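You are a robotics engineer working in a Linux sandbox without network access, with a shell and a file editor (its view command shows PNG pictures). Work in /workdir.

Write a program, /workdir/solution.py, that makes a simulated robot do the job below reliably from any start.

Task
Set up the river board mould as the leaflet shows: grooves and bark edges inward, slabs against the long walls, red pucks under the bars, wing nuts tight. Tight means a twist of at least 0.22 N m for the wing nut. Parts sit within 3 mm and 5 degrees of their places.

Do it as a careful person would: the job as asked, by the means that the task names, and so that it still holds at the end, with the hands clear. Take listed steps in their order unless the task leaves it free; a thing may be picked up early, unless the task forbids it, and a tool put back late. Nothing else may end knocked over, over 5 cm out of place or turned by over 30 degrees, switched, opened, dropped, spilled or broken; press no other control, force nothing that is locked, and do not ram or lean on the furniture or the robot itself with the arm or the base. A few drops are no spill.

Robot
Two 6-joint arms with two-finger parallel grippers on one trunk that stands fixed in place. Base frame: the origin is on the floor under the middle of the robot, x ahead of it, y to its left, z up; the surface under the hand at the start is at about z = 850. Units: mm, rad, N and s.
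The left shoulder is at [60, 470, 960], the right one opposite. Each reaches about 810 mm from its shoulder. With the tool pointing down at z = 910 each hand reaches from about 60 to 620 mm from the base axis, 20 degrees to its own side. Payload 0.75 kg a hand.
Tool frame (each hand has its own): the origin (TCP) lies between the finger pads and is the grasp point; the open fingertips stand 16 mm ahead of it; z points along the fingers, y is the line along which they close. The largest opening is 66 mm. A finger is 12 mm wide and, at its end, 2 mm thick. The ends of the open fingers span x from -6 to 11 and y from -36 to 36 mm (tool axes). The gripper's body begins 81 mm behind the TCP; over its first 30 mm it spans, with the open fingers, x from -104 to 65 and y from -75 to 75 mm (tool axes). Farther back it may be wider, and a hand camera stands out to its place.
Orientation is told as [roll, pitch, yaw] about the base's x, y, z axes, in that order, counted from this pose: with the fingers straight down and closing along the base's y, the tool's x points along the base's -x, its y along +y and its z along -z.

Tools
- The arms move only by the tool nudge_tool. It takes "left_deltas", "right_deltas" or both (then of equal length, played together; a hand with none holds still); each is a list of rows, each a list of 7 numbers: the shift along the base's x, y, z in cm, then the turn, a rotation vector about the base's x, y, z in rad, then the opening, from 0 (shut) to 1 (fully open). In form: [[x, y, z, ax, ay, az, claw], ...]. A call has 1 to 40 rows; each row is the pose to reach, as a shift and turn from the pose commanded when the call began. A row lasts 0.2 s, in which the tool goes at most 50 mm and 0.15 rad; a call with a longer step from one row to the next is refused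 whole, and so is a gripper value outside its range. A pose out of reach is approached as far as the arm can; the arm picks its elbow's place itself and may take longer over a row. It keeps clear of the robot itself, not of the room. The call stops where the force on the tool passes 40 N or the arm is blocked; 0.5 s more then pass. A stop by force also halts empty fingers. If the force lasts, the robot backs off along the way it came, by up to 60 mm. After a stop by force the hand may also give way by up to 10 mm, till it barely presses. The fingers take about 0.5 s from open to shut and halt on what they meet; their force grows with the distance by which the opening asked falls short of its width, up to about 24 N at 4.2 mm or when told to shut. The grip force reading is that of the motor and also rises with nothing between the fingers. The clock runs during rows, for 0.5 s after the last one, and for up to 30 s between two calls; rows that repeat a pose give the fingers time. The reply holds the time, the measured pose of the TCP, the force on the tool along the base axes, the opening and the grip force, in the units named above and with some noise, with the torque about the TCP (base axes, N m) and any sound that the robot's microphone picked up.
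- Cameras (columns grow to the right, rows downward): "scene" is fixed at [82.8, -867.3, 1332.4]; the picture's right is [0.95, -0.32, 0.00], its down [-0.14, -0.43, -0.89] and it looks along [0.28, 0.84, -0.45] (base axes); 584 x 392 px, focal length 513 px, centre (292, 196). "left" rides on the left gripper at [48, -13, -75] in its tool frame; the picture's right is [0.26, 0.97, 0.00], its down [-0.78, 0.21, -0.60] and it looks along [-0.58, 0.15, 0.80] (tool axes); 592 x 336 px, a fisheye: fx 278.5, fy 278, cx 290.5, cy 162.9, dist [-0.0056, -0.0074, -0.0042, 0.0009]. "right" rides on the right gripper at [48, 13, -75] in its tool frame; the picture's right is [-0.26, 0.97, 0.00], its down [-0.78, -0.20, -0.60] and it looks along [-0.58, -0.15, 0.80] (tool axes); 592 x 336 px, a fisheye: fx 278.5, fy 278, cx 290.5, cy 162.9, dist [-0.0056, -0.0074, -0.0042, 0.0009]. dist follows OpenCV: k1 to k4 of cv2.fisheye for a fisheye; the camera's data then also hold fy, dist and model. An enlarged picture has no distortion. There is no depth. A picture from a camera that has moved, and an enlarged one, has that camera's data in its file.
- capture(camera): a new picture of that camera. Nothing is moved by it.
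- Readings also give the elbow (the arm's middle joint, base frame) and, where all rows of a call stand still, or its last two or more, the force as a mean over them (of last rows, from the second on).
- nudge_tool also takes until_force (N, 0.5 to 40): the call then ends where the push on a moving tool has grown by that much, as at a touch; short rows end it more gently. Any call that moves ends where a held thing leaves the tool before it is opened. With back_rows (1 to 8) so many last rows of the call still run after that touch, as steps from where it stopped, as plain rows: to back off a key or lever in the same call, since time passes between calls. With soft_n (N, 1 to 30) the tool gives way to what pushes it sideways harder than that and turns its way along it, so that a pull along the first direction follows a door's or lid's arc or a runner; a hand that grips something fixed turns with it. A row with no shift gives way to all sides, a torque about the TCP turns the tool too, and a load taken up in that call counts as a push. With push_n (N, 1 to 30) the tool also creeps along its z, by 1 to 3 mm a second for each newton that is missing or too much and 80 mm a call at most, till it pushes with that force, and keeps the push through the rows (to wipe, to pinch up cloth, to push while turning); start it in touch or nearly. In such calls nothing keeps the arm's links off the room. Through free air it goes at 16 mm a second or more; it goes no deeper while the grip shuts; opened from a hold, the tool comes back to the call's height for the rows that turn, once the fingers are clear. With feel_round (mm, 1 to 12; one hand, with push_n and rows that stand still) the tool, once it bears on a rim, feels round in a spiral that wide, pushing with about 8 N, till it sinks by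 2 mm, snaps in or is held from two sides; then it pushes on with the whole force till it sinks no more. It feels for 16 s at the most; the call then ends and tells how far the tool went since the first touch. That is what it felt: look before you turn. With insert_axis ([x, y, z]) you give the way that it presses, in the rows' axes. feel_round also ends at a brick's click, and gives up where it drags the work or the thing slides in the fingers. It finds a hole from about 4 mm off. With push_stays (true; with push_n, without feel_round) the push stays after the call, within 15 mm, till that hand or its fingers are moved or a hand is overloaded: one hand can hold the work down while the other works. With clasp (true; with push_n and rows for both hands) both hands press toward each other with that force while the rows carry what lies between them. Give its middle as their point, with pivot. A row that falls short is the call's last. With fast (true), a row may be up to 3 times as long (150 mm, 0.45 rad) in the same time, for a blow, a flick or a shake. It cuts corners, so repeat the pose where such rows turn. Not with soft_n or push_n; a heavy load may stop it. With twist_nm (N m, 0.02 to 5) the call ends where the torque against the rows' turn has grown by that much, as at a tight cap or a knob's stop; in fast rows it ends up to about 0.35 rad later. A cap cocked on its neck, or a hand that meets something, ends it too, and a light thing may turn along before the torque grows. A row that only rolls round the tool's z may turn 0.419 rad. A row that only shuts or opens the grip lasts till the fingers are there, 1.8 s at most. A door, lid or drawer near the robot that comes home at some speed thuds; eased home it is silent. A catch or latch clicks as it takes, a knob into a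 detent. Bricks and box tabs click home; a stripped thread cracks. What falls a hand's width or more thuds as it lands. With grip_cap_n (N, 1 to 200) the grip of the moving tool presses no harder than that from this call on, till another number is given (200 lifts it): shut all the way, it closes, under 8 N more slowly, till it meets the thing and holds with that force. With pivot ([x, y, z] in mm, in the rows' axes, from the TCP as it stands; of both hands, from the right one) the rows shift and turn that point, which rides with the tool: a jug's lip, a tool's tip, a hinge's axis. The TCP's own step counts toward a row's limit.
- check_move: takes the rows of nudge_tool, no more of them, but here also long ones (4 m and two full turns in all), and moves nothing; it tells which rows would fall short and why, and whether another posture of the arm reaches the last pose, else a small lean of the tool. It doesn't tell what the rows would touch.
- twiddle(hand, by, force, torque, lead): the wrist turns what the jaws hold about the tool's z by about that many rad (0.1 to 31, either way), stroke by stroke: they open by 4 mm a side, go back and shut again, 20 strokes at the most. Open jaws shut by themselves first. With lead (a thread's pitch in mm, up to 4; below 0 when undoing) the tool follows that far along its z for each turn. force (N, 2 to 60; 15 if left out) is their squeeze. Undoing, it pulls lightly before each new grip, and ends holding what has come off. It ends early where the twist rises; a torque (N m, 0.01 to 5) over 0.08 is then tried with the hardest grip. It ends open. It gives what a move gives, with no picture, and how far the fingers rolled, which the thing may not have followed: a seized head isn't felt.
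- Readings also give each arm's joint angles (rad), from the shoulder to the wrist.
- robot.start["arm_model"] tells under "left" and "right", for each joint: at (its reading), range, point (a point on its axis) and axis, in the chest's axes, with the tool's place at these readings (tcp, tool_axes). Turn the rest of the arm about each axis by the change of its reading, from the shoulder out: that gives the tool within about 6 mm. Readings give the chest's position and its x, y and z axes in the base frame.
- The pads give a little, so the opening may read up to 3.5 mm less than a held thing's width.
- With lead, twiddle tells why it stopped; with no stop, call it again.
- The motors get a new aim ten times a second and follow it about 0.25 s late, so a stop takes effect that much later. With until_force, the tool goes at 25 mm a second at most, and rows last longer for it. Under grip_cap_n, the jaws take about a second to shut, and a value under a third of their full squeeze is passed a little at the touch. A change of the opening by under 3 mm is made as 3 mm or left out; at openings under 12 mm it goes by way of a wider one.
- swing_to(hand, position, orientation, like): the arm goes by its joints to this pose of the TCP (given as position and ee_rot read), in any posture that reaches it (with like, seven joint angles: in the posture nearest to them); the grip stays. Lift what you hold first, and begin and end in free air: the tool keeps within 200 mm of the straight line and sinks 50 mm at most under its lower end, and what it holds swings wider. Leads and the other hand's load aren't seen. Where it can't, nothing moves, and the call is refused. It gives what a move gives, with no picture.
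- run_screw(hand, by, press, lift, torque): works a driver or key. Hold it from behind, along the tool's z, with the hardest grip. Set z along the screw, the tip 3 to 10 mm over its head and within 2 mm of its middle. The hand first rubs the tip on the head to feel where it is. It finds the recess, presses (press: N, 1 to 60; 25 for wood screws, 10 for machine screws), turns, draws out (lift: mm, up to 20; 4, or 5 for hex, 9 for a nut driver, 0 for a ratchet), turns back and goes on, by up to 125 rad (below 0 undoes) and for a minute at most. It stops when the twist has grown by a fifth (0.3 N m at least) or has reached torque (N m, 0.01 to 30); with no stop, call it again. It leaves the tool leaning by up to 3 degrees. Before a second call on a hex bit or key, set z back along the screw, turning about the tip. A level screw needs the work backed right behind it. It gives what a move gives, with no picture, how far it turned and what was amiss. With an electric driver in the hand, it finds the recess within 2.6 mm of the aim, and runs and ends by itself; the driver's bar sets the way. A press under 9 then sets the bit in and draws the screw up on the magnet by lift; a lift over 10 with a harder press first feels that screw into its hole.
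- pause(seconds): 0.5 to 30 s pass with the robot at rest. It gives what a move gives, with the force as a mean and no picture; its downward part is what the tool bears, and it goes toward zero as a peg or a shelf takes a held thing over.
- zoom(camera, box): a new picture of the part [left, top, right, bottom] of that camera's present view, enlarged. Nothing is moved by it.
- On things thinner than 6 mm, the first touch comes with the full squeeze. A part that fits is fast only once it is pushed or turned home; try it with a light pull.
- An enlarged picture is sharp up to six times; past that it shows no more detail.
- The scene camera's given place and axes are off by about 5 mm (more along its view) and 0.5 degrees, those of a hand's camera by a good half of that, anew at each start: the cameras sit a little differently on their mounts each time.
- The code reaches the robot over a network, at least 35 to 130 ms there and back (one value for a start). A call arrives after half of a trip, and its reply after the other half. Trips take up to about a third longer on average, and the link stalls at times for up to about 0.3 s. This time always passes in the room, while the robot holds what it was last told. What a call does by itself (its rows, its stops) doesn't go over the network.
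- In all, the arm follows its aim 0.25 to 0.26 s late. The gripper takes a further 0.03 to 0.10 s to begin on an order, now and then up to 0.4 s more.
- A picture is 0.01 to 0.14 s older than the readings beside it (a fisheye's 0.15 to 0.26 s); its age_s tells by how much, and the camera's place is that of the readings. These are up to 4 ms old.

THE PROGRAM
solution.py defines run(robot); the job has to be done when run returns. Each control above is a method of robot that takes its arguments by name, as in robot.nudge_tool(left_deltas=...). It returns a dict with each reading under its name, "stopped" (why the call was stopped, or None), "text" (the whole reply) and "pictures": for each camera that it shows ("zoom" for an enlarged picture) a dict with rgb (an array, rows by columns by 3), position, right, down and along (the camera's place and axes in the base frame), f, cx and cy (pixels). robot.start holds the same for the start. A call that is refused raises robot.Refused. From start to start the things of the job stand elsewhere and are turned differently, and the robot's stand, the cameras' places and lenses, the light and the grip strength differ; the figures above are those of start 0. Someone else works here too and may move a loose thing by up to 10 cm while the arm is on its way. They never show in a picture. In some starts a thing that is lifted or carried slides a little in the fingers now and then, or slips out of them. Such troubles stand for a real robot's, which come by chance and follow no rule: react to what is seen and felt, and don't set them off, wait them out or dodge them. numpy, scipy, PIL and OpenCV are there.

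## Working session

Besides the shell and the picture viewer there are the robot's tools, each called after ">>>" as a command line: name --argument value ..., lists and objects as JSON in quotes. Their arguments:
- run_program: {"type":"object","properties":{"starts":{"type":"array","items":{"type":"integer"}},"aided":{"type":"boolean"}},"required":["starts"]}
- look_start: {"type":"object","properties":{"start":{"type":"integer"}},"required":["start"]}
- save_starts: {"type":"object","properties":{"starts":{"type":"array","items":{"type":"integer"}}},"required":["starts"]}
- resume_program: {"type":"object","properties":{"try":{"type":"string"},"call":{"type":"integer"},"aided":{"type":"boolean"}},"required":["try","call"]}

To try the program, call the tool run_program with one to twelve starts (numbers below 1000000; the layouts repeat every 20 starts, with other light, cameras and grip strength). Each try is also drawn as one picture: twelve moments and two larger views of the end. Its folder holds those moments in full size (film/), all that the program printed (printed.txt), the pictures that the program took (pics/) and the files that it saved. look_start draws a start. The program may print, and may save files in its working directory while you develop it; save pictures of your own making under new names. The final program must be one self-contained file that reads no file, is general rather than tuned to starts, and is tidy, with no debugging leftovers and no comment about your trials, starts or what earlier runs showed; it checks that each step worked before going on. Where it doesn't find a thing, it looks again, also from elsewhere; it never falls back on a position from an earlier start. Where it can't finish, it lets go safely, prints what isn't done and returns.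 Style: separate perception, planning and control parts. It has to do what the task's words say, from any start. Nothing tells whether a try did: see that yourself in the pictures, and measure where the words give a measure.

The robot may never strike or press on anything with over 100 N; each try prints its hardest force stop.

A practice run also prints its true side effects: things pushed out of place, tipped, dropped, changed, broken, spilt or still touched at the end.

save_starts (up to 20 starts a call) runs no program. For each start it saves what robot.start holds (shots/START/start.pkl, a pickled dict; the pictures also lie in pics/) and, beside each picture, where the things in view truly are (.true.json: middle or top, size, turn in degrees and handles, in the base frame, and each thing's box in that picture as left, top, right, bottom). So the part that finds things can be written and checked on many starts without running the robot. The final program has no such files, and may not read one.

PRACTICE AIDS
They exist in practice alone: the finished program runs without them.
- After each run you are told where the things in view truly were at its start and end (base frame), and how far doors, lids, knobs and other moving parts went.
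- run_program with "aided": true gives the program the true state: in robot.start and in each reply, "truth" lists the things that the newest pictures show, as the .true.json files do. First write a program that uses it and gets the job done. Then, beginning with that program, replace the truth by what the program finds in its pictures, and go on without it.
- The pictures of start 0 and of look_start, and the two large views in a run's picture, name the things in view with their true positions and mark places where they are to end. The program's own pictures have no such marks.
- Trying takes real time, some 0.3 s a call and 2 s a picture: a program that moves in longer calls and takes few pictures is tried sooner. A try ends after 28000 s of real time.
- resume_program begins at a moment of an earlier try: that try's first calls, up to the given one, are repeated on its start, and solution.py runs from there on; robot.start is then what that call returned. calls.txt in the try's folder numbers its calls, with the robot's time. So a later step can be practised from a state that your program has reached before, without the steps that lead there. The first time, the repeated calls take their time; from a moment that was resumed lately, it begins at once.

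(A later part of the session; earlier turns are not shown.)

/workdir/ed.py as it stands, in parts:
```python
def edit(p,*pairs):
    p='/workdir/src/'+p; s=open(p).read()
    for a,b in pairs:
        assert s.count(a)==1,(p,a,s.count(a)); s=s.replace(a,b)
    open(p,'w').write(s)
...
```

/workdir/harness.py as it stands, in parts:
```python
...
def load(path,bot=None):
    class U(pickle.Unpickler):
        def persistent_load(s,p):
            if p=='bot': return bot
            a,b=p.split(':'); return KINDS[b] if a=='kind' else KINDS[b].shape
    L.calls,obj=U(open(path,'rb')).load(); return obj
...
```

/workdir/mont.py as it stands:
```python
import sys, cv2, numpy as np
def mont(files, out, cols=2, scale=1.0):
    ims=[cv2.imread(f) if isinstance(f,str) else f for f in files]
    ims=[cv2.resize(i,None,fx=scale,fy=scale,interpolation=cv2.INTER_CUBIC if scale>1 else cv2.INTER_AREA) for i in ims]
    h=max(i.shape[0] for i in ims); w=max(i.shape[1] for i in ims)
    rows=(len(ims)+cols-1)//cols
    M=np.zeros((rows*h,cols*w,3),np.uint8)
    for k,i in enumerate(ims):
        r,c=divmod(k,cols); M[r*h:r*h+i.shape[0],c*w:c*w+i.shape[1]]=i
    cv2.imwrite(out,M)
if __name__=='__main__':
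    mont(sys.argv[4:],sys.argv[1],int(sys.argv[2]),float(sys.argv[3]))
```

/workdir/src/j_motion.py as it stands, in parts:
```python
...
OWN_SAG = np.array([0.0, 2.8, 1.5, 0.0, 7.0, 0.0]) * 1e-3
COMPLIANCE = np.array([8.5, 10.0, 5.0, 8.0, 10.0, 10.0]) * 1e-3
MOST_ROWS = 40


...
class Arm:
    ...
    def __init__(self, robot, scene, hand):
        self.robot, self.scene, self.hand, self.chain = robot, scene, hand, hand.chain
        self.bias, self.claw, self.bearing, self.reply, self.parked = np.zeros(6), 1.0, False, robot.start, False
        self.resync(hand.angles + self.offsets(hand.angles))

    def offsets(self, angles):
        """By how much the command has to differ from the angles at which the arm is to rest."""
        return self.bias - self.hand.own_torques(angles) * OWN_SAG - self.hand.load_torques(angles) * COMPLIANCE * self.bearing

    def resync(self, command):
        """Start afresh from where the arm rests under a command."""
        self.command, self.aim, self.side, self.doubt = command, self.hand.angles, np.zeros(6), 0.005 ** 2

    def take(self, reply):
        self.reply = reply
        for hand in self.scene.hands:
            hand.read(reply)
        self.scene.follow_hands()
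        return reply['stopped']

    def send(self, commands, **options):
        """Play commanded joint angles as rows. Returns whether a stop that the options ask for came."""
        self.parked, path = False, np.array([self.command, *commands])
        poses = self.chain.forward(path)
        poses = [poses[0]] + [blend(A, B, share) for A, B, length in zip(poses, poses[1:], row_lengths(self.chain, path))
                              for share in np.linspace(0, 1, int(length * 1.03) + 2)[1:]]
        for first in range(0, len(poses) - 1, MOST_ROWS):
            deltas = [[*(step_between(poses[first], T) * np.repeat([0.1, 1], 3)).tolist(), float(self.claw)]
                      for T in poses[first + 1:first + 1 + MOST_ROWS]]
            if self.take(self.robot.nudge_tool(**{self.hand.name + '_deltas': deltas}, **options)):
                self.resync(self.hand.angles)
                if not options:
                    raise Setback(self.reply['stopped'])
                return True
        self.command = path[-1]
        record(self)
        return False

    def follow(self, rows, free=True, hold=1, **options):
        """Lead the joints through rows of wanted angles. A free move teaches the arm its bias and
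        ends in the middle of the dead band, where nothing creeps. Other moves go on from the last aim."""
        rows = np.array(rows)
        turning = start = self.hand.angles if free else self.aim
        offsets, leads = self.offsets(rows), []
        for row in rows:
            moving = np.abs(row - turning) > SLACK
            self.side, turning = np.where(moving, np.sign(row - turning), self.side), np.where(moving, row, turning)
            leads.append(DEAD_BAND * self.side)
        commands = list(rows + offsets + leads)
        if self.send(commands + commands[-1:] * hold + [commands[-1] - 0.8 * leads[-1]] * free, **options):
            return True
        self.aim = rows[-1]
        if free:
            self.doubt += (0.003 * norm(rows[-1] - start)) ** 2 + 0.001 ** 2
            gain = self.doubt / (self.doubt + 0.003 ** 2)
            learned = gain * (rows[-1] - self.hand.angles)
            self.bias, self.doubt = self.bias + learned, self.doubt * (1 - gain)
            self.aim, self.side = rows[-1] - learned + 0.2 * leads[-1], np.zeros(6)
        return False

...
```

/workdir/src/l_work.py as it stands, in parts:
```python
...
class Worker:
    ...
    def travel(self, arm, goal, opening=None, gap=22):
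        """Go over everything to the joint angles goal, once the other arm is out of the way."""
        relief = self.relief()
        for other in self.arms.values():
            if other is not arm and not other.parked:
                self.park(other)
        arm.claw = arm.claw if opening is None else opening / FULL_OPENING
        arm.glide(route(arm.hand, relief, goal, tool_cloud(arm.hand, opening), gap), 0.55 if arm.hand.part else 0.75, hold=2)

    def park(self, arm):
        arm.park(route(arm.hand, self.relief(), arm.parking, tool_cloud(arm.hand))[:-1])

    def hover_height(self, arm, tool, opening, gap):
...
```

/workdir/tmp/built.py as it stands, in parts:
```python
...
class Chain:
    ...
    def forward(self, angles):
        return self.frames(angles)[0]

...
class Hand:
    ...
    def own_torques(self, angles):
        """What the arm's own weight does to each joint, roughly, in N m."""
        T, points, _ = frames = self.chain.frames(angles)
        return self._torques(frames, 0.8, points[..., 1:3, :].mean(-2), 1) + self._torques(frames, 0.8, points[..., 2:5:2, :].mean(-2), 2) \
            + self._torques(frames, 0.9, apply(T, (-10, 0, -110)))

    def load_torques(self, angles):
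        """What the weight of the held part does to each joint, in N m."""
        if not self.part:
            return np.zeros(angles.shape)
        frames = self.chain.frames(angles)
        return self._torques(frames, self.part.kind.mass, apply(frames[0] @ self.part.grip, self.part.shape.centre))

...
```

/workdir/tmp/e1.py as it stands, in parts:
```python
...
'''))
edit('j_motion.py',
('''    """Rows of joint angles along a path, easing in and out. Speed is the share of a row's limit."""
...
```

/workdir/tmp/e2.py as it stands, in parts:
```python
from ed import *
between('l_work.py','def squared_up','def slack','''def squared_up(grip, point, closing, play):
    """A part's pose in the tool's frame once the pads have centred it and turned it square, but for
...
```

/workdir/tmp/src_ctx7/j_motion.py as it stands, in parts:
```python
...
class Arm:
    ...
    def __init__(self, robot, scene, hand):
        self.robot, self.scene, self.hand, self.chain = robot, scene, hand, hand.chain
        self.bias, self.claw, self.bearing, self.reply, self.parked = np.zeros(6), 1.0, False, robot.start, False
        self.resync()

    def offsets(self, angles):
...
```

```bash
cd /workdir && python3 - <<'EOF'
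from ed import *
edit('j_motion.py',
("""MOST_ROWS = 40
""","""MOST_ROWS, MOST_BIAS = 40, 0.03
"""),
("""        self.bias, self.claw, self.bearing, self.reply, self.parked = np.zeros(6), 1.0, False, robot.start, False
        self.resync(hand.angles + self.offsets(hand.angles))

    def offsets(self, angles):
        \"\"\"By how much the command has to differ from the angles at which the arm is to rest.\"\"\"
        return self.bias - self.hand.own_torques(angles) * OWN_SAG - self.hand.load_torques(angles) * COMPLIANCE * self.bearing

    def resync(self, command):
        \"\"\"Start afresh from where the arm rests under a command.\"\"\"
        self.command, self.aim, self.side, self.doubt = command, self.hand.angles, np.zeros(6), 0.005 ** 2
""","""        self.claw, self.bearing, self.reply, self.parked = 1.0, False, robot.start, False
        self.bias = self.anchored_bias = np.zeros(6)
        self.resync()

    def sag(self, angles):
        \"\"\"How far the joints rest beyond their command, under the weight of the arm and its load.\"\"\"
        return self.hand.own_torques(angles) * OWN_SAG + self.hand.load_torques(angles) * COMPLIANCE * self.bearing

    def resync(self):
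        \"\"\"Start afresh from where the arm rests. Its command is then known only roughly.\"\"\"
        self.aim, self.side, self.doubt, self.adrift = self.hand.angles, np.zeros(6), 0.005 ** 2, True
        self.command = self.aim - 0.85 * self.sag(self.aim)

    def anchor(self):
        \"\"\"In free air, make a command that is known only roughly the true one.\"\"\"
        if self.adrift:
            self.adrift, self.bias = False, self.anchored_bias
            T, name = self.chain.forward(self.command), self.hand.name
            angles = Rotation.from_matrix(T[:3, :3] @ TOOL_DOWN.T).as_euler('xyz')
            if self.take(self.robot.swing_to(hand=name, position=T[:3, 3].tolist(), orientation=angles.tolist(),
                                             like=list(self.reply[name + '_joint angles']))):
                self.resync()
"""),
("""                self.resync(self.hand.angles)
""","""                self.resync()
"""),
("""        offsets, leads = self.offsets(rows), []
""","""        leads = []
"""),
("""list(rows + offsets + leads)""","""list(rows + self.bias - self.sag(rows) + leads)"""),
("""            learned = gain * (rows[-1] - self.hand.angles)
            self.bias, self.doubt = self.bias + learned, self.doubt * (1 - gain)
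""","""            learned = np.clip(self.bias + gain * (rows[-1] - self.hand.angles), -MOST_BIAS, MOST_BIAS) - self.bias
            self.bias, self.doubt = self.bias + learned, self.doubt * (1 - gain)
            self.anchored_bias = self.anchored_bias if self.adrift else self.bias
            self.adrift |= np.abs(rows[-1] - self.hand.angles).max() > 2 * MOST_BIAS
"""))
edit('l_work.py',
("""        arm.claw = arm.claw if opening is None else opening / FULL_OPENING
""","""        arm.anchor()
        arm.claw = arm.claw if opening is None else opening / FULL_OPENING
"""),
("""    def park(self, arm):
""","""    def park(self, arm):
        arm.anchor()
"""))
EOF
grep -n "glide\|park(" src/k_survey.py; W=170 ./lr 034_start32 1095 1125 "home [1-9]\| CK \| fit "; ./rc 034_start32 1108 1121; W=170 ./lr 034_start21 795 806 "home [1-9]\| CK \| fit "; ./rc 034_start21 797 804
```

```text
21:                arm.glide([goal], hold=2)
36:        left.park()
50:            arm.park()
[1095 2144s] === move nut right place 7.7 [0. -0. 6.5] lean 40
[1097 2153s] saw nut 0.68 [-0.03 -0.2 -0.01 -0.01 0. 0.75]
[1097 2153s] home 0 [13.96 8.28 -8.07] 3.3
[1100 2157s] home 0 [1.65 0.75 -1.09] 0.2
[1104 2162s] shut 15.5 16.0 skew 0.3
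[1106 2164s] saw nut 0.71 [-0.02 -0.16 -0.01 -1.29 1.98 -0.28]
[1106 2164s] release cost 2.056309961015889
[1108 2169s] saw nut 0.77 [-0.3 -0.05 0.04 -0.37 0.4 0.07]
[1110 2171s] saw nut 0.75 [0.16 -0.04 -0.04 -0.07 0.12 0.01]
[1110 2171s] home 0 [-0.87 0.62 -4.19 -0.87 0.62 -4.19] 0.7
[1117 2180s] misses [0.38 -0.31 -3.56 0.38 -0.31 -3.56]
[1118 2181s] misses [0.09 0.2 8.42 0.09 0.2 8.42]
[1119 2187s] STOPPED nudge_tool stopped in row 25 (right hand): the force on the tool passed its limit at 42 N (the readings are from after the stop); the commanded pose 
[1119 2187s] !!! SETBACK stopped in row 25 (right hand): the force on the tool passed its limit at 42 N (the readings are from after the stop); the commanded pose is now 
[1121 2191s] STOPPED nudge_tool stopped in row 12 (right hand): the held thing left the tool; the commanded pose is now the measured one
[1121 2191s] !!! SETBACK stopped in row 12 (right hand): the held thing left the tool; the commanded pose is now the measured one
1109 1 cmd 0.99 -0.56 0.56 -0.23 0.84 -2.77 | ang 1.00 -0.57 0.59 -0.26 0.84 -2.74 | bias -7 25 -3 19 -5 -19 | F -7 -10 -2
1111 1 cmd 1.00 -0.55 0.56 -0.23 0.85 -2.78 | ang 1.00 -0.56 0.58 -0.26 0.84 -2.75 | bias -7 31 -13 24 4 -26 | F -5 -10 -2
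1112 1 cmd 0.99 -0.56 0.56 -0.23 0.84 -2.78 | ang 1.00 -0.56 0.58 -0.26 0.83 -2.75 | bias -7 30 -11 24 4 -26 | F 5 8 2
1113 1 cmd 1.00 -0.56 0.56 -0.23 0.85 -2.78 | ang 1.00 -0.56 0.58 -0.26 0.85 -2.75 | bias -6 30 -11 24 9 -26 | F -4 -7 -2
1114 1 cmd 1.00 -0.56 0.57 -0.23 0.85 -2.77 | ang 1.00 -0.56 0.57 -0.26 0.85 -2.75 | bias -6 29 -9 24 8 -25 | F -5 -8 -3
1115 1 cmd 1.00 -0.56 0.57 -0.23 0.84 -2.77 | ang 1.00 -0.56 0.57 -0.26 0.85 -2.75 | bias -5 29 -5 24 6 -24 | F 3 5 1
1116 1 cmd 1.00 -0.56 0.58 -0.24 0.84 -2.77 | ang 1.00 -0.56 0.57 -0.25 0.84 -2.75 | bias -5 28 -0 23 5 -24 | F 2 3 1
1117 1 cmd 1.00 -0.56 0.58 -0.24 0.84 -2.77 | ang 1.00 -0.56 0.58 -0.26 0.85 -2.75 | bias -5 28 3 22 5 -23 | F -3 -4 -0
1118 1 cmd 1.00 -0.53 0.58 -0.24 0.84 -2.77 | ang 1.00 -0.54 0.58 -0.26 0.85 -2.75 | bias -5 28 4 22 4 -22 | F -3 -5 2
1120 1 cmd 1.10 -0.36 0.25 -0.54 1.21 -2.36 | ang 1.11 -0.31 0.14 -0.53 1.28 -2.38 | bias -5 28 4 22 4 -22 | F -6 -11 -3
[795 1678s] saw nut 0.77 [0.07 -0.04 -0.13 0.31 -0.51 0.06]
[797 1681s] saw nut 0.71 [0.01 0.06 0.1 0.04 -0.06 0.01]
[797 1681s] home 0 [-0.85 1.51 -10.98 -0.85 1.51 -10.98] 1.0
[801 1686s] misses [-0.18 0.32 -4.45 -0.18 0.32 -4.45]
[802 1687s] misses [-0.48 -0.02 7.5 -0.48 -0.02 7.5]
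[803 1694s] STOPPED nudge_tool stopped in row 31 (right hand): the force on the tool passed its limit at 45 N (the readings are from after the stop); the commanded pose i
[803 1694s] !!! SETBACK stopped in row 31 (right hand): the force on the tool passed its limit at 45 N (the readings are from after the stop); the commanded pose is now t
798 1 cmd 0.88 -0.57 0.46 -0.13 1.11 -2.84 | ang 0.88 -0.55 0.47 -0.11 1.11 -2.85 | bias 3 3 -8 -14 15 13 | F -6 -7 -3
799 1 cmd 0.88 -0.57 0.46 -0.13 1.10 -2.84 | ang 0.88 -0.55 0.48 -0.12 1.09 -2.85 | bias 3 4 -8 -14 11 13 | F 4 3 2
800 1 cmd 0.88 -0.57 0.46 -0.12 1.11 -2.84 | ang 0.88 -0.55 0.47 -0.12 1.10 -2.85 | bias 3 4 -9 -13 12 12 | F -4 -5 -2
801 1 cmd 0.88 -0.57 0.46 -0.12 1.10 -2.84 | ang 0.88 -0.55 0.47 -0.12 1.10 -2.85 | bias 3 4 -8 -11 11 12 | F -2 -3 -0
802 1 cmd 0.88 -0.54 0.46 -0.12 1.10 -2.84 | ang 0.88 -0.53 0.47 -0.12 1.10 -2.85 | bias 3 5 -7 -10 10 11 | F -2 -3 3
804 1 cmd 0.98 -0.41 0.20 -0.39 1.41 -2.37 | ang 0.98 -0.38 0.20 -0.38 1.41 -2.37 | bias 3 5 -7 -10 10 11 | F -2 -2 -2
```

```bash
cd /workdir && W=150 ./lr 034_start32 616 745 "home [1-9]\| CK \| fit "
```

```text
[616 1141s] saw washer 0.8 [0.28 0.21 -0.03 -0. -0. -0.03]
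[616 1141s] placed [0.05 0.17 -0.03 0. -0. -0.1]
[616 1141s] === move washer right place 3.6 [0. -0. 1.] lean 40
[619 1151s] saw washer 0.89 [-0.24 0.09 0.01 -0. -0. 0.34]
[619 1151s] home 0 [-1.11 -1.17 -9.44] 0.6
[621 1154s] home 0 [0.39 0.26 -2.5] 0.2
[623 1157s] shut 22.6 23.7 skew 0.3
[625 1158s] saw washer 0.74 [0.09 -0.56 -0.07 -0.99 -0.57 0.07]
[625 1158s] release cost 2.854914728102013
[628 1172s] saw washer 0.82 [-0.02 -0. -0.15 0.49 -0.46 -0.01]
[630 1175s] saw washer 0.77 [0.18 -0.1 0.03 -0.14 -0.22 -0.]
[630 1175s] home 0 [-2.36 3.54 -3.84 -2.36 3.54 -3.84] 0.8
[633 1179s] misses [-0.6 -0.37 -4.39 -0.6 -0.37 -4.39]
[634 1180s] misses [-0.94 -0.69 1.56 -0.94 -0.69 1.56]
[634 1180s] misses [-0.94 -0.69 1.56 -0.94 -0.69 1.56]
[636 1186s] slips [0.52 0.47 0.64 0.45 0.43 0.54 0.15 0.15 0.27 0.52 0.3 0.08 0.14]
[636 1186s] saw washer 0.67 [0. -0.05 -0. -13.64 5.42 0.07]
[636 1186s] misses [-0.52 -0.17 7.7 -0.52 -0.17 7.7]
[638 1192s] misses [-3.85 -3.7 -19.61 -3.85 -3.7 -19.61]
[639 1192s] saw washer 0.67 [-0.12 -0.5 -0.04 -0.33 0.36 -0.06]
[639 1192s] misses [-3.73 -3.2 -19.57 -3.73 -3.2 -19.57]
[640 1193s] misses [-3.92 -3.84 -21.15 -3.92 -3.84 -21.15]
[641 1193s] saw washer 0.68 [0.04 -0.08 0.02 -0.25 0.28 -0.05]
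[641 1193s] misses [-3.96 -3.76 -21.18 -3.96 -3.76 -21.18]
[642 1194s] misses [-4.35 -4.88 -22.78 -4.35 -4.88 -22.78]
[643 1194s] saw washer 0.69 [-0.01 -0.06 -0.04 -0.01 0.16 -0.02]
[643 1194s] misses [-4.34 -4.82 -22.74 -4.34 -4.82 -22.74]
[644 1196s] misses [-4.88 -4.99 -24.26 -4.88 -4.99 -24.26]
[645 1196s] saw washer 0.7 [-0.09 -0.01 -0.03 -0.05 0.17 -0.01]
[645 1196s] misses [-4.79 -4.98 -24.23 -4.79 -4.98 -24.23]
[645 1196s] !!! SETBACK the part does not go down
[648 1199s] saw washer 0.71 [-0.01 -0.05 0.07 -0.22 0.18 -0.02]
[648 1199s] release cost inf
[648 1199s] !!! SETBACK the grip does not suit the place
[651 1202s] saw washer 0.67 [-0.26 -0.71 1.09 -1.3 0.52 -0.02]
[651 1202s] release cost inf
[651 1202s] !!! SETBACK the grip does not suit the place
[655 1218s] home 0 [-5.21 -0.9 -2.3] 1.3
[666 1244s] seek washer * 0.76 0.82 [520. -399. 863.] 0 0
[666 1244s] seek washer 0.58 0.33 [485. -445. 863.] 0 0
[666 1244s] seek washer 0.5 0.35 [523. -401. 851.] 0 0
[666 1244s] seek washer 0.64 0.27 [416. -437. 871.] 0 0
[666 1244s] seek washer 0.58 0.23 [484. -442. 871.] 0 0
[666 1244s] seek washer 0.59 0.16 [412. -438. 863.] 0 0
[666 1244s] seek washer 0.53 0.16 [483. -444. 851.] 0 0
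[666 1244s] refind [0.82]
[666 1244s] found washer [520.22 -399.42 862.] -0.0030359972626675716 [0. -0. 1.]
[666 1244s] === move washer right place 3.8 [-0. 0. 1.] lean 40
[668 1252s] saw washer 0.85 [-0.43 0.47 0. -0. -0. -0.23]
[668 1252s] home 0 [1.19 -0.25 -2.69] 0.7
[669 1254s] home 0 [-1.43 0.69 -2.42] 0.3
[672 1257s] shut 21.8 23.7 skew 0.3
[674 1259s] slips [0.57 0.44 0.52 0.43 0.25 0.27 0.13 0.06 0.17 0.57 0.43 0.03 0.09]
[674 1259s] saw washer 0.61 [0.7 -0.46 -0.56 0.02 0.66 0.]
[674 1259s] release cost 2.001679855458571
[675 1263s] STOPPED nudge_tool stopped in row 10 (right hand): the held thing left the tool; the commanded pose is now the measured one
[675 1263s] !!! SETBACK stopped in row 10 (right hand): the held thing left the tool; the commanded pose is now the measured one
[685 1286s] seek washer * 0.72 0.71 [563. -255. 863.] 0 0
[685 1286s] seek washer 0.48 0.53 [561. -258. 871.] 0 0
[685 1286s] seek washer 0.55 0.46 [644. -119. 880.] 0 0
[685 1286s] seek washer 0.55 0.45 [566. -254. 851.] 0 0
[685 1286s] seek washer 0.5 0.37 [642. -191. 880.] 0 0
[685 1286s] seek washer 0.49 0.36 [628. -138. 905.] 0 0
[685 1286s] seek washer 0.51 0.32 [651. -192. 871.] 0 0
[685 1286s] seek washer 0.46 0.31 [660. -186. 863.] 0 0
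[685 1286s] seek washer 0.46 0.23 [668. -181. 920.] 0 0
[685 1286s] seek washer 0.46 0.21 [645. -195. 905.] 0 0
[685 1286s] refind [0.7, 0.05]
[685 1286s] found washer [563.5 -255.25 862.] 0.047461924839619446 [0. 0. 1.]
[685 1286s] === move washer right place 4.7 [0. -0. 1.] lean 40
[687 1293s] saw washer 0.88 [-0.33 -0.65 -0. -0. -0. -3.67]
[687 1293s] home 0 [8.59 -1.06 -11.94] 2.3
[691 1298s] home 0 [-0.74 -0.65 -2.27] 0.5
[695 1303s] shut 0.0 23.7 skew 3.9
[696 1304s] !!! SETBACK lost a washer
[702 1319s] seek washer * 0.74 0.64 [578. -260. 863.] 0 0
[702 1319s] seek washer 0.53 0.52 [621. -158. 920.] 0 0
[702 1319s] seek washer 0.49 0.5 [576. -263. 871.] 0 0
[702 1319s] seek washer 0.52 0.43 [658. -171. 851.] 0 0
[702 1319s] seek washer 0.55 0.38 [643. -193. 880.] 0 0
[702 1319s] seek washer 0.47 0.4 [583. -261. 851.] 0 0
[702 1319s] seek washer 0.48 0.37 [655. -185. 863.] 0 0
[702 1319s] seek washer 0.48 0.34 [643. -175. 863.] 0 0
[702 1319s] seek washer 0.52 0.31 [650. -191. 871.] 0 0
[702 1319s] refind [0.64, 0.66]
[710 1340s] seek washer * 0.75 0.65 [578. -260. 863.] 0 0
[710 1340s] seek washer 0.44 0.4 [648. -193. 871.] 0 0
[710 1340s] seek washer 0.48 0.37 [642. -194. 880.] 0 0
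[710 1340s] seek washer 0.44 0.37 [575. -259. 871.] 0 0
[710 1340s] seek washer 0.37 0.37 [639. -179. 871.] 0 0
[710 1340s] seek washer 0.37 0.32 [654. -188. 863.] 0 0
[710 1340s] seek washer 0.41 0.3 [583. -261. 851.] 0 0
[710 1340s] seek washer 0.4 0.26 [612. -192. 920.] 0 0
[710 1340s] seek washer 0.37 0.24 [612. -135. 920.] 0 0
[710 1340s] refind [0.65, 0.66]
[710 1340s] found washer [577.27 -259.88 862.29] 0.14317352127336563 [0. 0. 1.]
[710 1340s] === move washer right place 5.6 [-0. -0. 1.] lean 40
[712 1352s] saw washer 0.63 [0.01 0.07 -0. -0. -0. 2.55]
[712 1352s] home 0 [2.33 7.94 -17.85] 1.9
[715 1356s] home 0 [-0.6 -0.87 -1.64] 0.3
[718 1359s] shut 0.0 23.7 skew 3.1
[719 1361s] !!! SETBACK lost a washer
[725 1374s] seek washer * 0.68 0.62 [588. -247. 863.] 0 0
[725 1374s] seek washer 0.6 0.41 [595. -247. 851.] 0 0
[725 1374s] seek washer 0.52 0.43 [622. -161. 920.] 0 0
[725 1374s] seek washer 0.5 0.37 [587. -248. 871.] 0 0
[725 1374s] seek washer 0.52 0.36 [642. -193. 880.] 0 0
[725 1374s] seek washer 0.47 0.35 [613. -200. 920.] 0 0
[725 1374s] seek washer 0.5 0.28 [648. -188. 871.] 0 0
[725 1374s] seek washer 0.44 0.27 [653. -182. 863.] 0 0
[725 1374s] seek washer 0.47 0.26 [615. -176. 920.] 0 0
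[725 1374s] seek washer 0.47 0.2 [615. -176. 936.] 0 0
[725 1374s] refind [0.67, 0.25]
[733 1396s] seek washer * 0.66 0.61 [589. -247. 863.] 0 0
[733 1396s] seek washer 0.46 0.46 [586. -244. 871.] 7 0
[733 1396s] seek washer 0.47 0.42 [648. -192. 871.] 0 0
[733 1396s] seek washer 0.49 0.39 [642. -193. 880.] 0 0
[733 1396s] seek washer 0.47 0.38 [596. -247. 851.] 0 0
[733 1396s] seek washer 0.36 0.28 [653. -190. 863.] 0 0
[733 1396s] seek washer 0.39 0.25 [637. -182. 871.] 0 0
[733 1396s] seek washer 0.35 0.26 [643. -164. 880.] 0 0
[733 1396s] seek washer 0.38 0.2 [616. -188. 920.] 0 0
[733 1396s] refind [0.63, 0.23]
[733 1396s] found washer [588.63 -246.51 862.] -0.0009589039476722036 [0. -0. 1.]
[733 1396s] === move washer right place 5.5 [0. -0. 1.] lean 40
[735 1406s] saw washer 0.8 [0.05 -0.54 0.01 0. -0. -2.46]
[735 1406s] home 0 [8.25 0.42 -9.98] 2.1
[738 1409s] home 0 [-0.59 -1.15 -1.43] 0.5
[741 1413s] shut 21.8 23.7 skew 2.6
[743 1415s] slips [0.61 0.59 0.57 0.59 0.3 0.34 0.16 0.06 0.3 0.61 0.48 0.05 0.12]
[743 1415s] saw washer 0.65 [0.64 -0.22 -0.57 -0.11 0.07 0.02]
[743 1415s] release cost 2.335650771012814
[745 1420s] saw washer 0.72 [0.63 0.39 0.19 -0.14 0.3 -0.03]
```

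```bash
cd /workdir && python3 mont.py tmp/a.png 4 0.5 runs/034_start32/snap/{0625,0630,0636,0639,0645,0668,0674,0743}_see.jpg && sed -n 1,157p src/c_parts.py | grep -n "WASHER\|PUCK" | head -20; grep -n "def gripper_shape" -A28 src/c_parts.py
```

```text
21:PUCK_RADIUS, PUCK_HEIGHT, PUCK_Y = 14.9, 14.0, 53.5
22:WASHER_RADIUS, WASHER_HEIGHT = 11.85, 2.0
126:PUCK = Kind('puck', disc_shape(PUCK_RADIUS, PUCK_HEIGHT, RED), RED, 4, 0.01, 0)
128:WASHER = Kind('washer', disc_shape(WASHER_RADIUS, WASHER_HEIGHT, METAL, 4.4), MIRROR, 4, 0.006, 0, (8, 0))
141:def gripper_shape(opening):
142-    shape = Shape(1.5)
143-    for side in (-1, 1):
144-        def points(rows):
145-            return np.array([(x, side * (opening / 2 + y), z) for x, y, z in rows])
146-
147-        tip = points([(8.8, -0.15, 16), (-1.25, -0.15, 16), (8.8, 1.8, 16), (-1.25, 1.8, 16)])
148-        root = points([(17.7, 4.3, -29), (-17.35, 4.3, -29), (17.7, 21.55, -29), (-17.35, 21.55, -29)])
149-        inner, outer = unit([0, -side * 45, -4.45]), unit([0, side * 45, 19.75])
150-        shape.line(tip[0], tip[1], inner, EZ, DARK)
151-        shape.line(tip[1], root[1], inner, unit([-45, 0, 16.1]), DARK)
152-        shape.line(tip[2], root[2], unit([45, 0, 8.9]), outer, DARK)
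153-        knuckle = points([(x, y, z) for x, z in ((17.7, -29), (-17.35, -29), (27, -47), (27, -57), (-30, -55),
154-                                                 (18, -82), (-26, -82)) for y in (4.3, 27)])
155-        shape.solids += [Solid(np.vstack([tip, root])), Solid(knuckle)]
156-    shape.solids += [Solid(corners) for corners in GRIPPER_BODY]
157-    return shape
```

View /workdir/tmp/a.png

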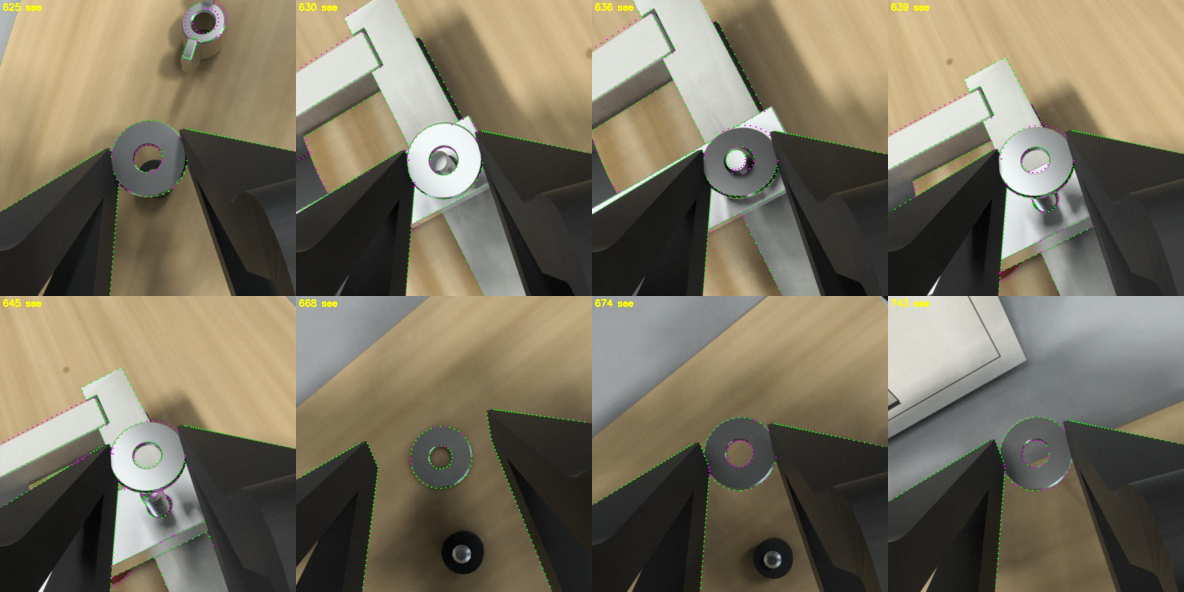

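```bash
cd /workdir && W=150 ./lr 034_start32 837 882 "home [1-9]\| CK \| fit \|seek"; W=150 ./lr 034_start32 981 1010 "home [1-9]\| CK \| fit \|seek";  W=150 ./lr 034_start32 1065 1080 "home [1-9]\| CK \| fit \|seek"; sed -n 1,30p src/c_parts.py
```

```text
[837 1612s] slips [0.53 0.79 0.49 0.51 0.44 0.42 0.44 0.45 0.48 0.43 0.43 0.43 0.47 0.44 0.44 0.44 0.45 0.47 0.48 0.49]
[837 1612s] saw nut 0.77 [1.58 0.45 0.08 0. 0. 7.87]
[837 1612s] === move nut right place 0.6 [0. 0. 6.5] lean 10
[839 1617s] saw nut 0.65 [0.5 0.89 0.03 0. 0. 0.58]
[839 1617s] home 0 [4.78 0.92 -13.96] 0.9
[841 1621s] home 0 [1.69 0.02 -0.58] 0.3
[843 1623s] shut 15.5 16.0 skew 0.2
[845 1625s] saw nut 0.75 [0.05 0.05 -0.34 -1.33 0.99 0.57]
[845 1625s] release cost 0.8213265676639081
[847 1632s] saw nut 0.83 [0.23 0.06 0.42 -0.4 0.09 -0.08]
[849 1635s] saw nut 0.8 [0.14 0.13 0.17 -0.03 -0.11 -0.1]
[849 1635s] home 0 [-2.93 0. 2.46 -2.93 0. 2.46] 0.5
[851 1638s] misses [0.65 -0.18 -1.59 0.65 -0.18 -1.59]
[852 1639s] misses [0.4 -0.06 0.78 0.4 -0.06 0.78]
[853 1642s] misses [0.91 0.12 0.15 0.91 0.12 0.15]
[855 1647s] saw nut 0.73 [0.02 0.02 -0.05 -0.04 -0.54 0.02]
[855 1647s] misses [-2.04 -0.89 -0.09 -2.04 -0.89 -0.09]
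[856 1648s] misses [-2.21 -1.38 -0.14 -2.21 -1.38 -0.14]
[858 1650s] saw nut 0.76 [-0.12 -0.04 -0.04 0.03 0.11 -0.02]
[860 1655s] saw nut 0.79 [0.24 0.18 0.27 0.05 -0.18 -0.05]
[860 1655s] home 0 [-0.02 -0.84 -0.82 -0.02 -0.84 -0.82] 0.2
[861 1657s] misses [-0.26 0.34 -3.98 -0.26 0.34 -3.98]
[862 1658s] misses [0.38 0.31 0.85 0.38 0.31 0.85]
[863 1661s] misses [0.8 0.54 1.49 0.8 0.54 1.49]
[865 1667s] saw nut 0.74 [-0. 0.02 0.05 0. -0.03 0.02]
[865 1667s] misses [-1.86 -0.59 0.41 -1.86 -0.59 0.41]
[866 1668s] misses [-2. -0.82 0.27 -2. -0.82 0.27]
[868 1670s] saw nut 0.73 [-0.22 -0.02 0.09 0.03 0.03 0.01]
[870 1675s] saw nut 0.76 [0.3 0.21 0.18 0.08 -0.15 -0.02]
[870 1675s] home 0 [-0.75 1.2 3.83 -0.75 1.2 3.83] 0.5
[872 1678s] misses [-0.21 0.39 -3.86 -0.21 0.39 -3.86]
[873 1679s] misses [0.45 0.25 0.73 0.45 0.25 0.73]
[874 1682s] misses [0.3 1.08 0.33 0.3 1.08 0.33]
[876 1688s] saw nut 0.75 [-0.02 -0. -0.02 0.02 -0.01 0.03]
[876 1688s] misses [-0.77 -0.85 0.53 -0.77 -0.85 0.53]
[877 1689s] misses [-0.97 -1.04 0.42 -0.97 -1.04 0.42]
[879 1690s] saw nut 0.74 [-0.11 -0.03 -0.04 0.04 0.2 0.03]
[879 1690s] !!! SETBACK found no way in
[882 1693s] saw nut 0.73 [0.03 -0.01 0.2 0.04 -0.04 0.05]
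[882 1693s] release cost 0.13702654447252194
[981 1903s] saw nut 0.75 [-0.37 -1.09 0.28 0. -0. 11.49]
[981 1903s] === move nut right place 2.6 [-0. -0. 6.5] lean 25
[983 1912s] saw nut 0.78 [0.38 0.52 0.01 0. 0. 0.35]
[983 1912s] home 0 [5.94 2.78 -12.44] 2.9
[985 1915s] home 0 [0.86 -0.58 -2.66] 0.4
[990 1921s] shut 15.5 16.0 skew 0.2
[992 1923s] saw nut 0.78 [0.02 0.11 0.44 0.13 0.88 0.66]
[992 1923s] release cost 1.023354093633742
[995 1934s] saw nut 0.63 [0.02 -0.6 -0.78 -1.56 0.44 -0.12]
[997 1936s] saw nut 0.68 [-0.02 0. -0.28 -0.52 0.09 0.04]
[997 1936s] home 0 [-0.19 1.29 0.57 -0.19 1.29 0.57] 0.9
[1000 1940s] misses [0.54 -0.52 -2.56 0.54 -0.52 -2.56]
[1001 1941s] misses [-0.03 0.16 4.74 -0.03 0.16 4.74]
[1002 1944s] misses [-0.74 0.12 4.35 -0.74 0.12 4.35]
[1004 1949s] slips [0.26 0.16 0.27 0.22 0.27 0.26 0.27 0.1 0.23 0.26 0.22 0.15 0.11]
[1004 1949s] !!! SETBACK lost a nut
[1006 1953s] STOPPED nudge_tool stopped in row 4 (right hand): the held thing left the tool; the commanded pose is now the measured one
[1006 1953s] !!! SETBACK stopped in row 4 (right hand): the held thing left the tool; the commanded pose is now the measured one
[1065 2092s] saw nut 0.81 [-0.14 0.14 0.1 -0. 0. 4.87]
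[1065 2092s] === move nut right place 7.3 [-0. -0. 6.5] lean 40
[1068 2105s] saw nut 0.69 [0.39 0.42 -0. 0. 0. -0.39]
[1068 2105s] home 0 [7.91 3.24 -13.41] 2.5
[1072 2110s] home 0 [0.21 0.01 -3.24] 0.2
[1075 2114s] shut 15.5 16.0 skew 0.2
[1077 2116s] saw nut 0.8 [-0.11 -0.58 -0.15 -2.02 0.98 -0.51]
[1077 2116s] release cost inf
[1077 2116s] !!! SETBACK the grip does not suit the place
[1080 2118s] saw nut 0.78 [0. -0.21 -0.3 -0.45 0.1 -0.08]
[1080 2118s] release cost 0.8926637592268275
from b_shapes import *
# ======================================================================================
# The kit. In the mould's frame the origin is the middle of the plate's top, x runs along
# the long walls and y points away from the robot. A part's origin is the middle of its foot.
# ======================================================================================

ANY, DARK, WHITE, METAL, MIRROR, RED, HOLE, WALNUT, ASH = range(9)

TABLE_Z, BOARD_THICKNESS, PLATE_HEIGHT = 850.0, 12.0, 17.0
BOARD = ((-490.0, 490.0), (-110.0, 240.0))
PLATE = (340.0, 210.0, 15.0)
STUD_X, STUD_Y, STUD_TOP, STUD_RADIUS = 80.0, 87.5, 74.0, 3.9
STUDS = [np.array([x, y, STUD_TOP]) for y in (STUD_Y, -STUD_Y) for x in (-STUD_X, STUD_X)]
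LONG_WALL = (340.0, 25.0, 40.0)
GROOVE = (139.5, 160.5, 6.5)
END_WALL = (162.0, 20.0, 40.0)
SLAB_LENGTH, SLAB_HEIGHT, SLAB_BACK = 278.0, 25.0, 23.5
ASH_WIDTHS = [55.6, 56.4, 56.5, 54.5, 50.3, 46.9, 43.9, 43.6, 44.1, 44.5, 43.8, 41.5, 39.1, 38.6, 40.3, 43.2, 46.2, 49.5, 52.3, 52.3, 50.5]
WALNUT_WIDTHS = [39.8, 43.5, 46.9, 50.1, 51.9, 51.6, 50.6, 50.8, 52.0, 53.6, 54.5, 53.2, 49.7, 46.5, 43.1, 40.3, 39.6, 40.7, 41.9, 41.7, 40.5]
BAR = (209.6, 27.6, 16.0)
PUCK_RADIUS, PUCK_HEIGHT, PUCK_Y = 14.9, 14.0, 53.5
WASHER_RADIUS, WASHER_HEIGHT = 11.85, 2.0
HUB_RADIUS, HUB_HEIGHT, WING_THICKNESS = 8.0, 11.7, 3.3
WING = [(7.0, 1.4), (12.5, 2.8), (20.35, 12.1), (20.2, 20.4), (12.5, 20.3), (7.0, 10.5)]


def plate_shape(size=PLATE, top=STUD_TOP, sx=STUD_X, sy=STUD_Y, radius=STUD_RADIUS, face=2.85, inset=0.3):
    shape = Shape(5.0)
    length, width, height = size
    shape.prism(rectangle(length, width), -height, -inset, DARK, uprights=False)
```

```bash
cd /workdir && python3 mont.py tmp/a.png 4 0.5 runs/034_start32/snap/{0849,0855,0860,0865,0876,0997,1004,1077}_see.jpg; W=150 ./lr 034_start32 896 925 "home [1-9]\| CK \| fit \|seek"; for s in 20 32 21 22 25; do ./lg runs/034_start$s | awk '/move nut.*place/{f=1} /stroke|SETBACK/{if(f)print s; f=0; s=""} f&&/misses/{gsub(/[][]/,""); s=s" ("$4","$5","$6")"}'; done
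```

```text
[896 1717s] === move nut right place 1.4 [0. 0. 6.5] lean 10
[898 1721s] saw nut 0.75 [-0.01 0.29 -0.01 0. 0. 0.]
[898 1721s] home 0 [5.65 6.18 -9.4] 1.7
[902 1727s] home 0 [-0.92 -0.97 -1.85] 0.4
[904 1729s] shut 15.5 16.0 skew 0.2
[906 1732s] saw nut 0.83 [-0.02 -0.22 -0.38 0.23 0.91 -0.45]
[906 1732s] release cost 1.0047485314956313
[908 1736s] saw nut 0.8 [-0.03 0.28 0.19 0.4 -0.19 0.04]
[910 1738s] saw nut 0.77 [0.04 -0.03 0.14 0.09 -0.02 0.01]
[910 1738s] home 0 [0.58 -0.84 3.35 0.58 -0.84 3.35] 0.5
[912 1741s] misses [-0.62 -0.25 -4.11 -0.62 -0.25 -4.11]
[913 1742s] misses [-0.31 -0.75 1.57 -0.31 -0.75 1.57]
[914 1745s] misses [0.1 0.29 3.22 0.1 0.29 3.22]
[916 1750s] saw nut 0.8 [-0.13 -0.08 -0.06 -0.28 0.37 0.11]
[916 1750s] misses [-0.85 -0.38 5.86 -0.85 -0.38 5.86]
[918 1753s] misses [-0.01 -0.05 -0.7 -0.01 -0.05 -0.7]
[918 1753s] misses [-0.01 -0.05 -0.7 -0.01 -0.05 -0.7]
[922 1758s] saw nut 0.74 [0.29 0.13 0.07 0. 0. 0.07]
[922 1758s] placed [-0.05 0.11 0.07 0. 0.01 -29.35]
 (0.4,0.15,-2.36) (0.61,0.42,4.12) (0.14,0.67,6.95) (-0.15,0.07,7.17) (-0.16,-0.44,-0.07) (-0.16,-0.44,-0.07)
 (0.27,0.3,-3.12) (0.25,0.7,1.18) (0.29,0.64,3.8) (-1.22,-0.65,5.24) (0.2,-0.17,-2.59) (0.48,-0.17,-2.48) (0.58,-0.02,-0.6) (0.58,-0.02,-0.6)
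 (-0.06,-0.46,-3.91) (0.13,-0.47,6.66) (-0.01,0.09,7.16) (-0.16,0.27,7.05) (-0.37,0.32,-0.26) (-0.37,0.32,-0.26)
 (0.59,0.26,-3.67) (0.07,0.17,6.71) (0.16,-0.38,9.19) (1.08,-0.93,9.21) (-0.4,0.36,0.58) (-0.4,0.36,0.58)
 (-0.38,-0.36,-3.24) (0.49,-0.09,3.73) (0.47,-0.21,7.13) (0.71,-0.22,7.41) (-0.42,-0.15,-1.59) (-0.32,-0.2,-1.08)
 (0.65,-0.18,-1.59) (0.4,-0.06,0.78) (0.91,0.12,0.15) (-2.04,-0.89,-0.09) (-2.21,-1.38,-0.14) (-0.26,0.34,-3.98) (0.38,0.31,0.85) (0.8,0.54,1.49) (-1.86,-0.59,0.41) (-2.,-0.82,0.27) (-0.21,0.39,-3.86) (0.45,0.25,0.73) (0.3,1.08,0.33) (-0.77,-0.85,0.53) (-0.97,-1.04,0.42)
 (-0.62,-0.25,-4.11) (-0.31,-0.75,1.57) (0.1,0.29,3.22) (-0.85,-0.38,5.86) (-0.01,-0.05,-0.7) (-0.01,-0.05,-0.7)
 (0.54,-0.52,-2.56) (-0.03,0.16,4.74) (-0.74,0.12,4.35)

 (0.38,-0.31,-3.56) (0.09,0.2,8.42)
 (0.31,-0.38,-3.82) (0.51,-0.08,7.98) (0.4,0.2,9.03) (0.35,0.,8.72) (0.01,-0.14,-0.28) (0.01,-0.14,-0.28)
 (-0.18,0.32,-4.45) (-0.48,-0.02,7.5)

 (0.7,-0.22,-3.54) (0.97,0.12,6.68) (0.26,0.01,8.76) (0.55,0.09,9.2) (-0.17,-0.09,0.42) (-0.17,-0.09,0.42)
 (-0.39,-0.19,-1.09) (0.02,0.15,7.95)
```

View /workdir/tmp/a.png

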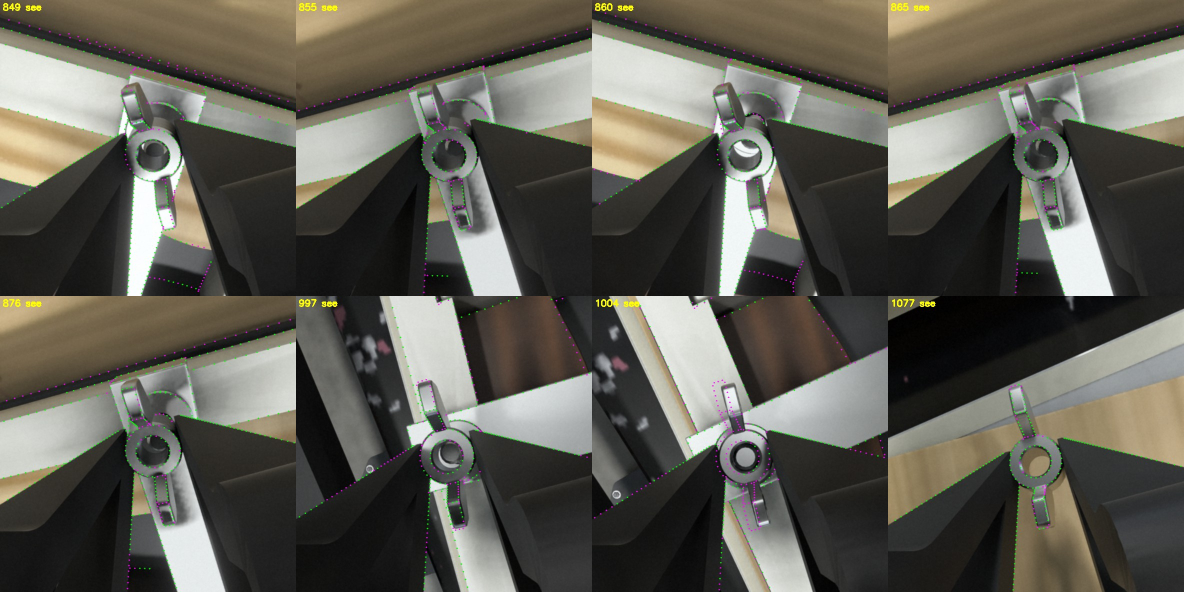

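```bash
cd /workdir && for s in 22 25 24; do ./lg runs/034_start$s | grep "===\|!!!\|CRASH\|no plan\|blocked\|SOUND" | sed 's/ \[[-0-9. ]*\] lean/ lean/; s/=== move //; s/!!! SETBACK/!/; s/pressure //; s/wide //; s/clamp //; s/ [0-9]*s\]/]/' | cut -c1-55 | paste -sd'|' | cut -c1-2200; done; W=150 ./lr 034_start22 62 92 "home [1-9]\| CK \| fit \|seek"; ./rc 034_start22 76 88
```

```text
[41] LW right place 5.0 lean 35|[65] LW right stop 14.2 lean 38|[67] ! lost a LW|[74] LW right place 7.1 lean 35|[85] ! stopped in row 7 (right hand): the force on the |[105] LW right place 2.1 lean 25|[153] EW left place 0.8 lean 15|[187] EW left stop 6.5 lean 15|[211] EW right place 1.0 lean 15|[248] walnut left place 3.9 lean 10|[321] ash left place 5.2 lean 30|[367] puck right place 0.3 lean 10|[387] puck right place 0.3 lean 10|[410] puck right place 1.7 lean 35|[425] ! lost a plate|[440] puck right place 1.7 lean 35|[465] puck left place 0.5 lean 15|[484] puck right place 1.7 lean 35|[510] bar right place 1.3 lean 10|[538] bar right stop 6.3 lean 25|[567] bar left place 1.1 lean 30|[590] washer right place 0.4 lean 10|[623] washer right place 0.4 lean 10|[650] washer right place 0.7 lean 20|[678] washer right place 2.5 lean 40|[733] ! stopped in row 4 (right hand): the force on the|[736] ! the grip does not suit the place|[739] ! the grip does not suit the place|[749] SOUND heard: thud|[755] ! stopped in row 9 (right hand): the force on the|[756] ! stopped in row 4 (right hand): the force on the|[757] ! stopped in row 2 (right hand): the force on the|[758] ! stopped in row 3 (right hand): the force on the|[759] ! stopped in row 3 (right hand): the force on the|[760] ! stopped in row 3 (right hand): the force on the|[761] STOPPED nudge_tool stopped in row 3 (right hand):|[761] ! stopped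 in row 3 (right hand): the arm was bloc|[762] STOPPED nudge_tool stopped in row 3 (right hand):|[762] ! stopped in row 3 (right hand): the arm was bloc|[763] STOPPED nudge_tool stopped in row 3 (right hand):|[763] ! stopped in row 3 (right hand): the arm was bloc|[764] STOPPED nudge_tool stopped in row 3 (right hand):|[764] ! stopped in row 3 (right hand): the arm was bloc|[765] ! stopped in row 7 (right hand): the force on the|[766] ! stopped in row 3 (right hand): the force on the|[766] CRASH Traceback (most recent call last):
[41] LW left place 5.7 lean 35|[69] ! the part does not go down|[87] LW left place 0.3 lean 10|[109] LW left stop 14.6 lean 38|[119] ! stopped in row 10 (left hand): the force on the|[123] ! stopped in row 7 (left hand): the force on the |[140] LW left place 1.6 lean 25|[169] EW left place 0.8 lean 16|[225] ! lost a EW|[241] EW left place 0.8 lean 16|[299] EW left place 5.5 lean 32|[310] ! lost a EW|[328] EW left place 4.6 lean 30|[367] ! the part does not go down|[386] EW left place 5.6 lean 30|[424] walnut left place 3.5 lean 15|[473] ash left place 1.3 lean 5|[539] puck right place 0.4 lean 15|[559] puck right place 0.6 lean 20|[576] puck right stop 7.6 lean 40|[598] puck left place 0.3 lean 10|[611] ! lost a plate|[624] puck left place 0.3 lean 10|[650] puck right stop 7.6 lean 40|[668] puck left place 0.3 lean 10|[696] bar right place 1.3 lean 25|[722] bar right stop 8.9 lean 10|[739] bar left place 4.8 lean 35|[766] washer right place 0.4 lean 10|[789] washer right place 1.3 lean 30|[830] ! found no way in|[849] washer right place 1.6 lean 30|[877] washer right place 3.4 lean 40|[886] ! the grip does not suit the place|[904] washer right place 3.4 lean 40|[928] washer right stop 8.1 lean 25|[949] washer left place 0.6 lean 5|[1001] ! found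 no way in|[1021] washer left place 0.8 lean 15|[1050] nut right place 0.5 lean 10|[1202] nut right place 3.3 lean 25|[1221] ! stopped in row 29 (right hand): the force on t|[1224] STOPPED nudge_tool stopped in row 11 (right hand|[1224] ! stopped in row 11 (right hand): the arm was bl|[1227] STOPPED nudge_tool stopped in row 10 (right hand|[1227] ! stopped in row 10 (right hand): the arm was bl|[1230] ! stopped in row 4 (right hand): the force on th|[1233] ! stopped in row 6 (right hand): the force on th|[1235] STOPPED nudge_tool stopped in row 6 (right hand)|[1235] ! stopped in row 6 (right hand): the arm was blo|[1254] CRASH Traceback (most recent call last):
[41] LW right place 4.6 lean 35|[67] LW right place 10.8 lean 40|[93] EW left place 0.7 lean 15|[96] ! lost a EW|[102] EW left place 0.7 lean 15|[133] EW left stop 13.5 lean 30|[152] EW right place 4.4 lean 60|[155] ! lost a EW|[162] EW right place 4.4 lean 60|[169] ! lost a EW|[184] EW right place 4.5 lean 60|[217] walnut left place 1.9 lean 0|[262] ash left place 1.9 lean 5|[301] puck right place 0.3 lean 10|[321] puck right place 0.3 lean 10|[340] puck right place 2.4 lean 35|[363] puck right place 3.3 lean 35|[383] bar right place 0.3 lean 5|[406] bar right stop 5.6 lean 15|[415] ! stopped in row 7 (right hand): the held thing l|[423] no plan|[423] ! lost a bar|[429] no plan|[429] ! lost a bar|[435] no plan|[435] ! lost a bar|[441] no plan|[441] ! lost a bar|[447] no plan|[447] ! lost a bar|[453] no plan|[453] ! lost a bar|[459] no plan|[459] ! lost a bar|[465] no plan|[465] ! lost a bar|[471] no plan|[471] ! lost a bar|[477] no plan|[477] ! lost a bar|[483] no plan|[483] ! lost a bar|[489] no plan|[489] ! lost a bar|[495] no plan|[495] ! lost a bar|[501] no plan|[501] ! lost a bar|[501] CRASH Traceback (most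 recent call last):
[65 156s] saw LW 0.68 [-0.43 -0.07 0.01 -0. -0.01 0.08]
[65 156s] placed [-0.07 -0.39 0.01 0.02 -0. -0.02]
[65 156s] === move LW right stop 14.2 [-30. -0. 28.] lean 38
[67 161s] !!! SETBACK lost a LW
[74 179s] refind [0.85]
[74 179s] found LW [582.95 -28.63 862.] 82.1002519996885 [0. 0. 1.]
[74 179s] === move LW right place 7.1 [-45. -0. 28.] lean 35
[77 195s] saw LW 0.87 [-0.7 -0.17 -0.01 0. -0. 0.]
[77 195s] home 0 [-0.65 0.04 -7.2] 0.4
[79 199s] home 0 [-1.28 -0.31 -10.09] 0.7
[82 203s] shut 24.6 25.0 skew 0.2
[84 205s] saw LW 0.72 [-0.27 -0.1 -0.23 -0.28 0.06 0.21]
[84 205s] release cost 0.7857796140944248
[85 208s] STOPPED nudge_tool stopped in row 7 (right hand): the force on the tool passed its limit at 40 N (the readings are from after the stop); the
[85 208s] !!! SETBACK stopped in row 7 (right hand): the force on the tool passed its limit at 40 N (the readings are from after the stop); the comman
[88 210s] saw LW 0.7 [0.3 3.02 3.93 4.9 -0.49 0.11]
[88 210s] release cost 0.5671579751359849
[90 214s] saw LW 0.71 [0.38 -0. -0.19 0.12 -0.25 -0.1]
[92 216s] saw LW 0.71 [-0.01 -0.02 0.02 -0. -0.03 -0.01]
[92 216s] home 0 [-1.3 0.94 -10.85 -1.35 0.97 -13.06] 1.3
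76 1 cmd 0.51 -0.52 0.48 0.52 1.19 2.07 | ang 0.51 -0.48 0.49 0.52 1.19 2.07 | bias 0 -11 6 4 0 1 | F 11 6 1
78 1 cmd 0.51 -0.52 0.51 0.51 1.17 2.06 | ang 0.51 -0.49 0.52 0.52 1.17 2.05 | bias 2 -10 -6 -4 8 7 | F -3 -2 -2
79 1 cmd 0.51 -0.50 0.59 0.54 1.09 2.00 | ang 0.51 -0.48 0.59 0.54 1.09 2.00 | bias 1 -9 -5 -3 7 6 | F -1 -0 1
80 1 cmd 0.51 -0.50 0.59 0.54 1.08 2.00 | ang 0.51 -0.47 0.59 0.54 1.08 2.00 | bias 1 -6 -1 -1 4 4 | F 2 0 0
81 1 cmd 0.51 -0.49 0.60 0.54 1.08 2.00 | ang 0.51 -0.47 0.61 0.54 1.08 2.00 | bias 1 -4 1 -2 3 4 | F -6 -2 -1
82 1 cmd 0.51 -0.49 0.60 0.54 1.08 2.00 | ang 0.51 -0.47 0.61 0.54 1.08 2.00 | bias 1 -2 -0 -1 3 3 | F 4 2 3
83 1 cmd 0.51 -0.54 0.48 0.51 1.19 2.07 | ang 0.51 -0.49 0.49 0.51 1.19 2.07 | bias 1 -2 -0 -1 3 3 | F 8 4 -3
86 1 cmd 0.52 -0.59 0.62 0.50 1.22 2.10 | ang 0.52 -0.54 0.60 0.50 1.24 2.10 | bias 1 -4 2 -1 2 4 | F -0 -0 -6
87 1 cmd 0.52 -0.60 0.54 0.49 1.28 2.13 | ang 0.52 -0.55 0.48 0.48 1.31 2.15 | bias 1 -4 2 -1 2 4 | F 11 6 -1
```

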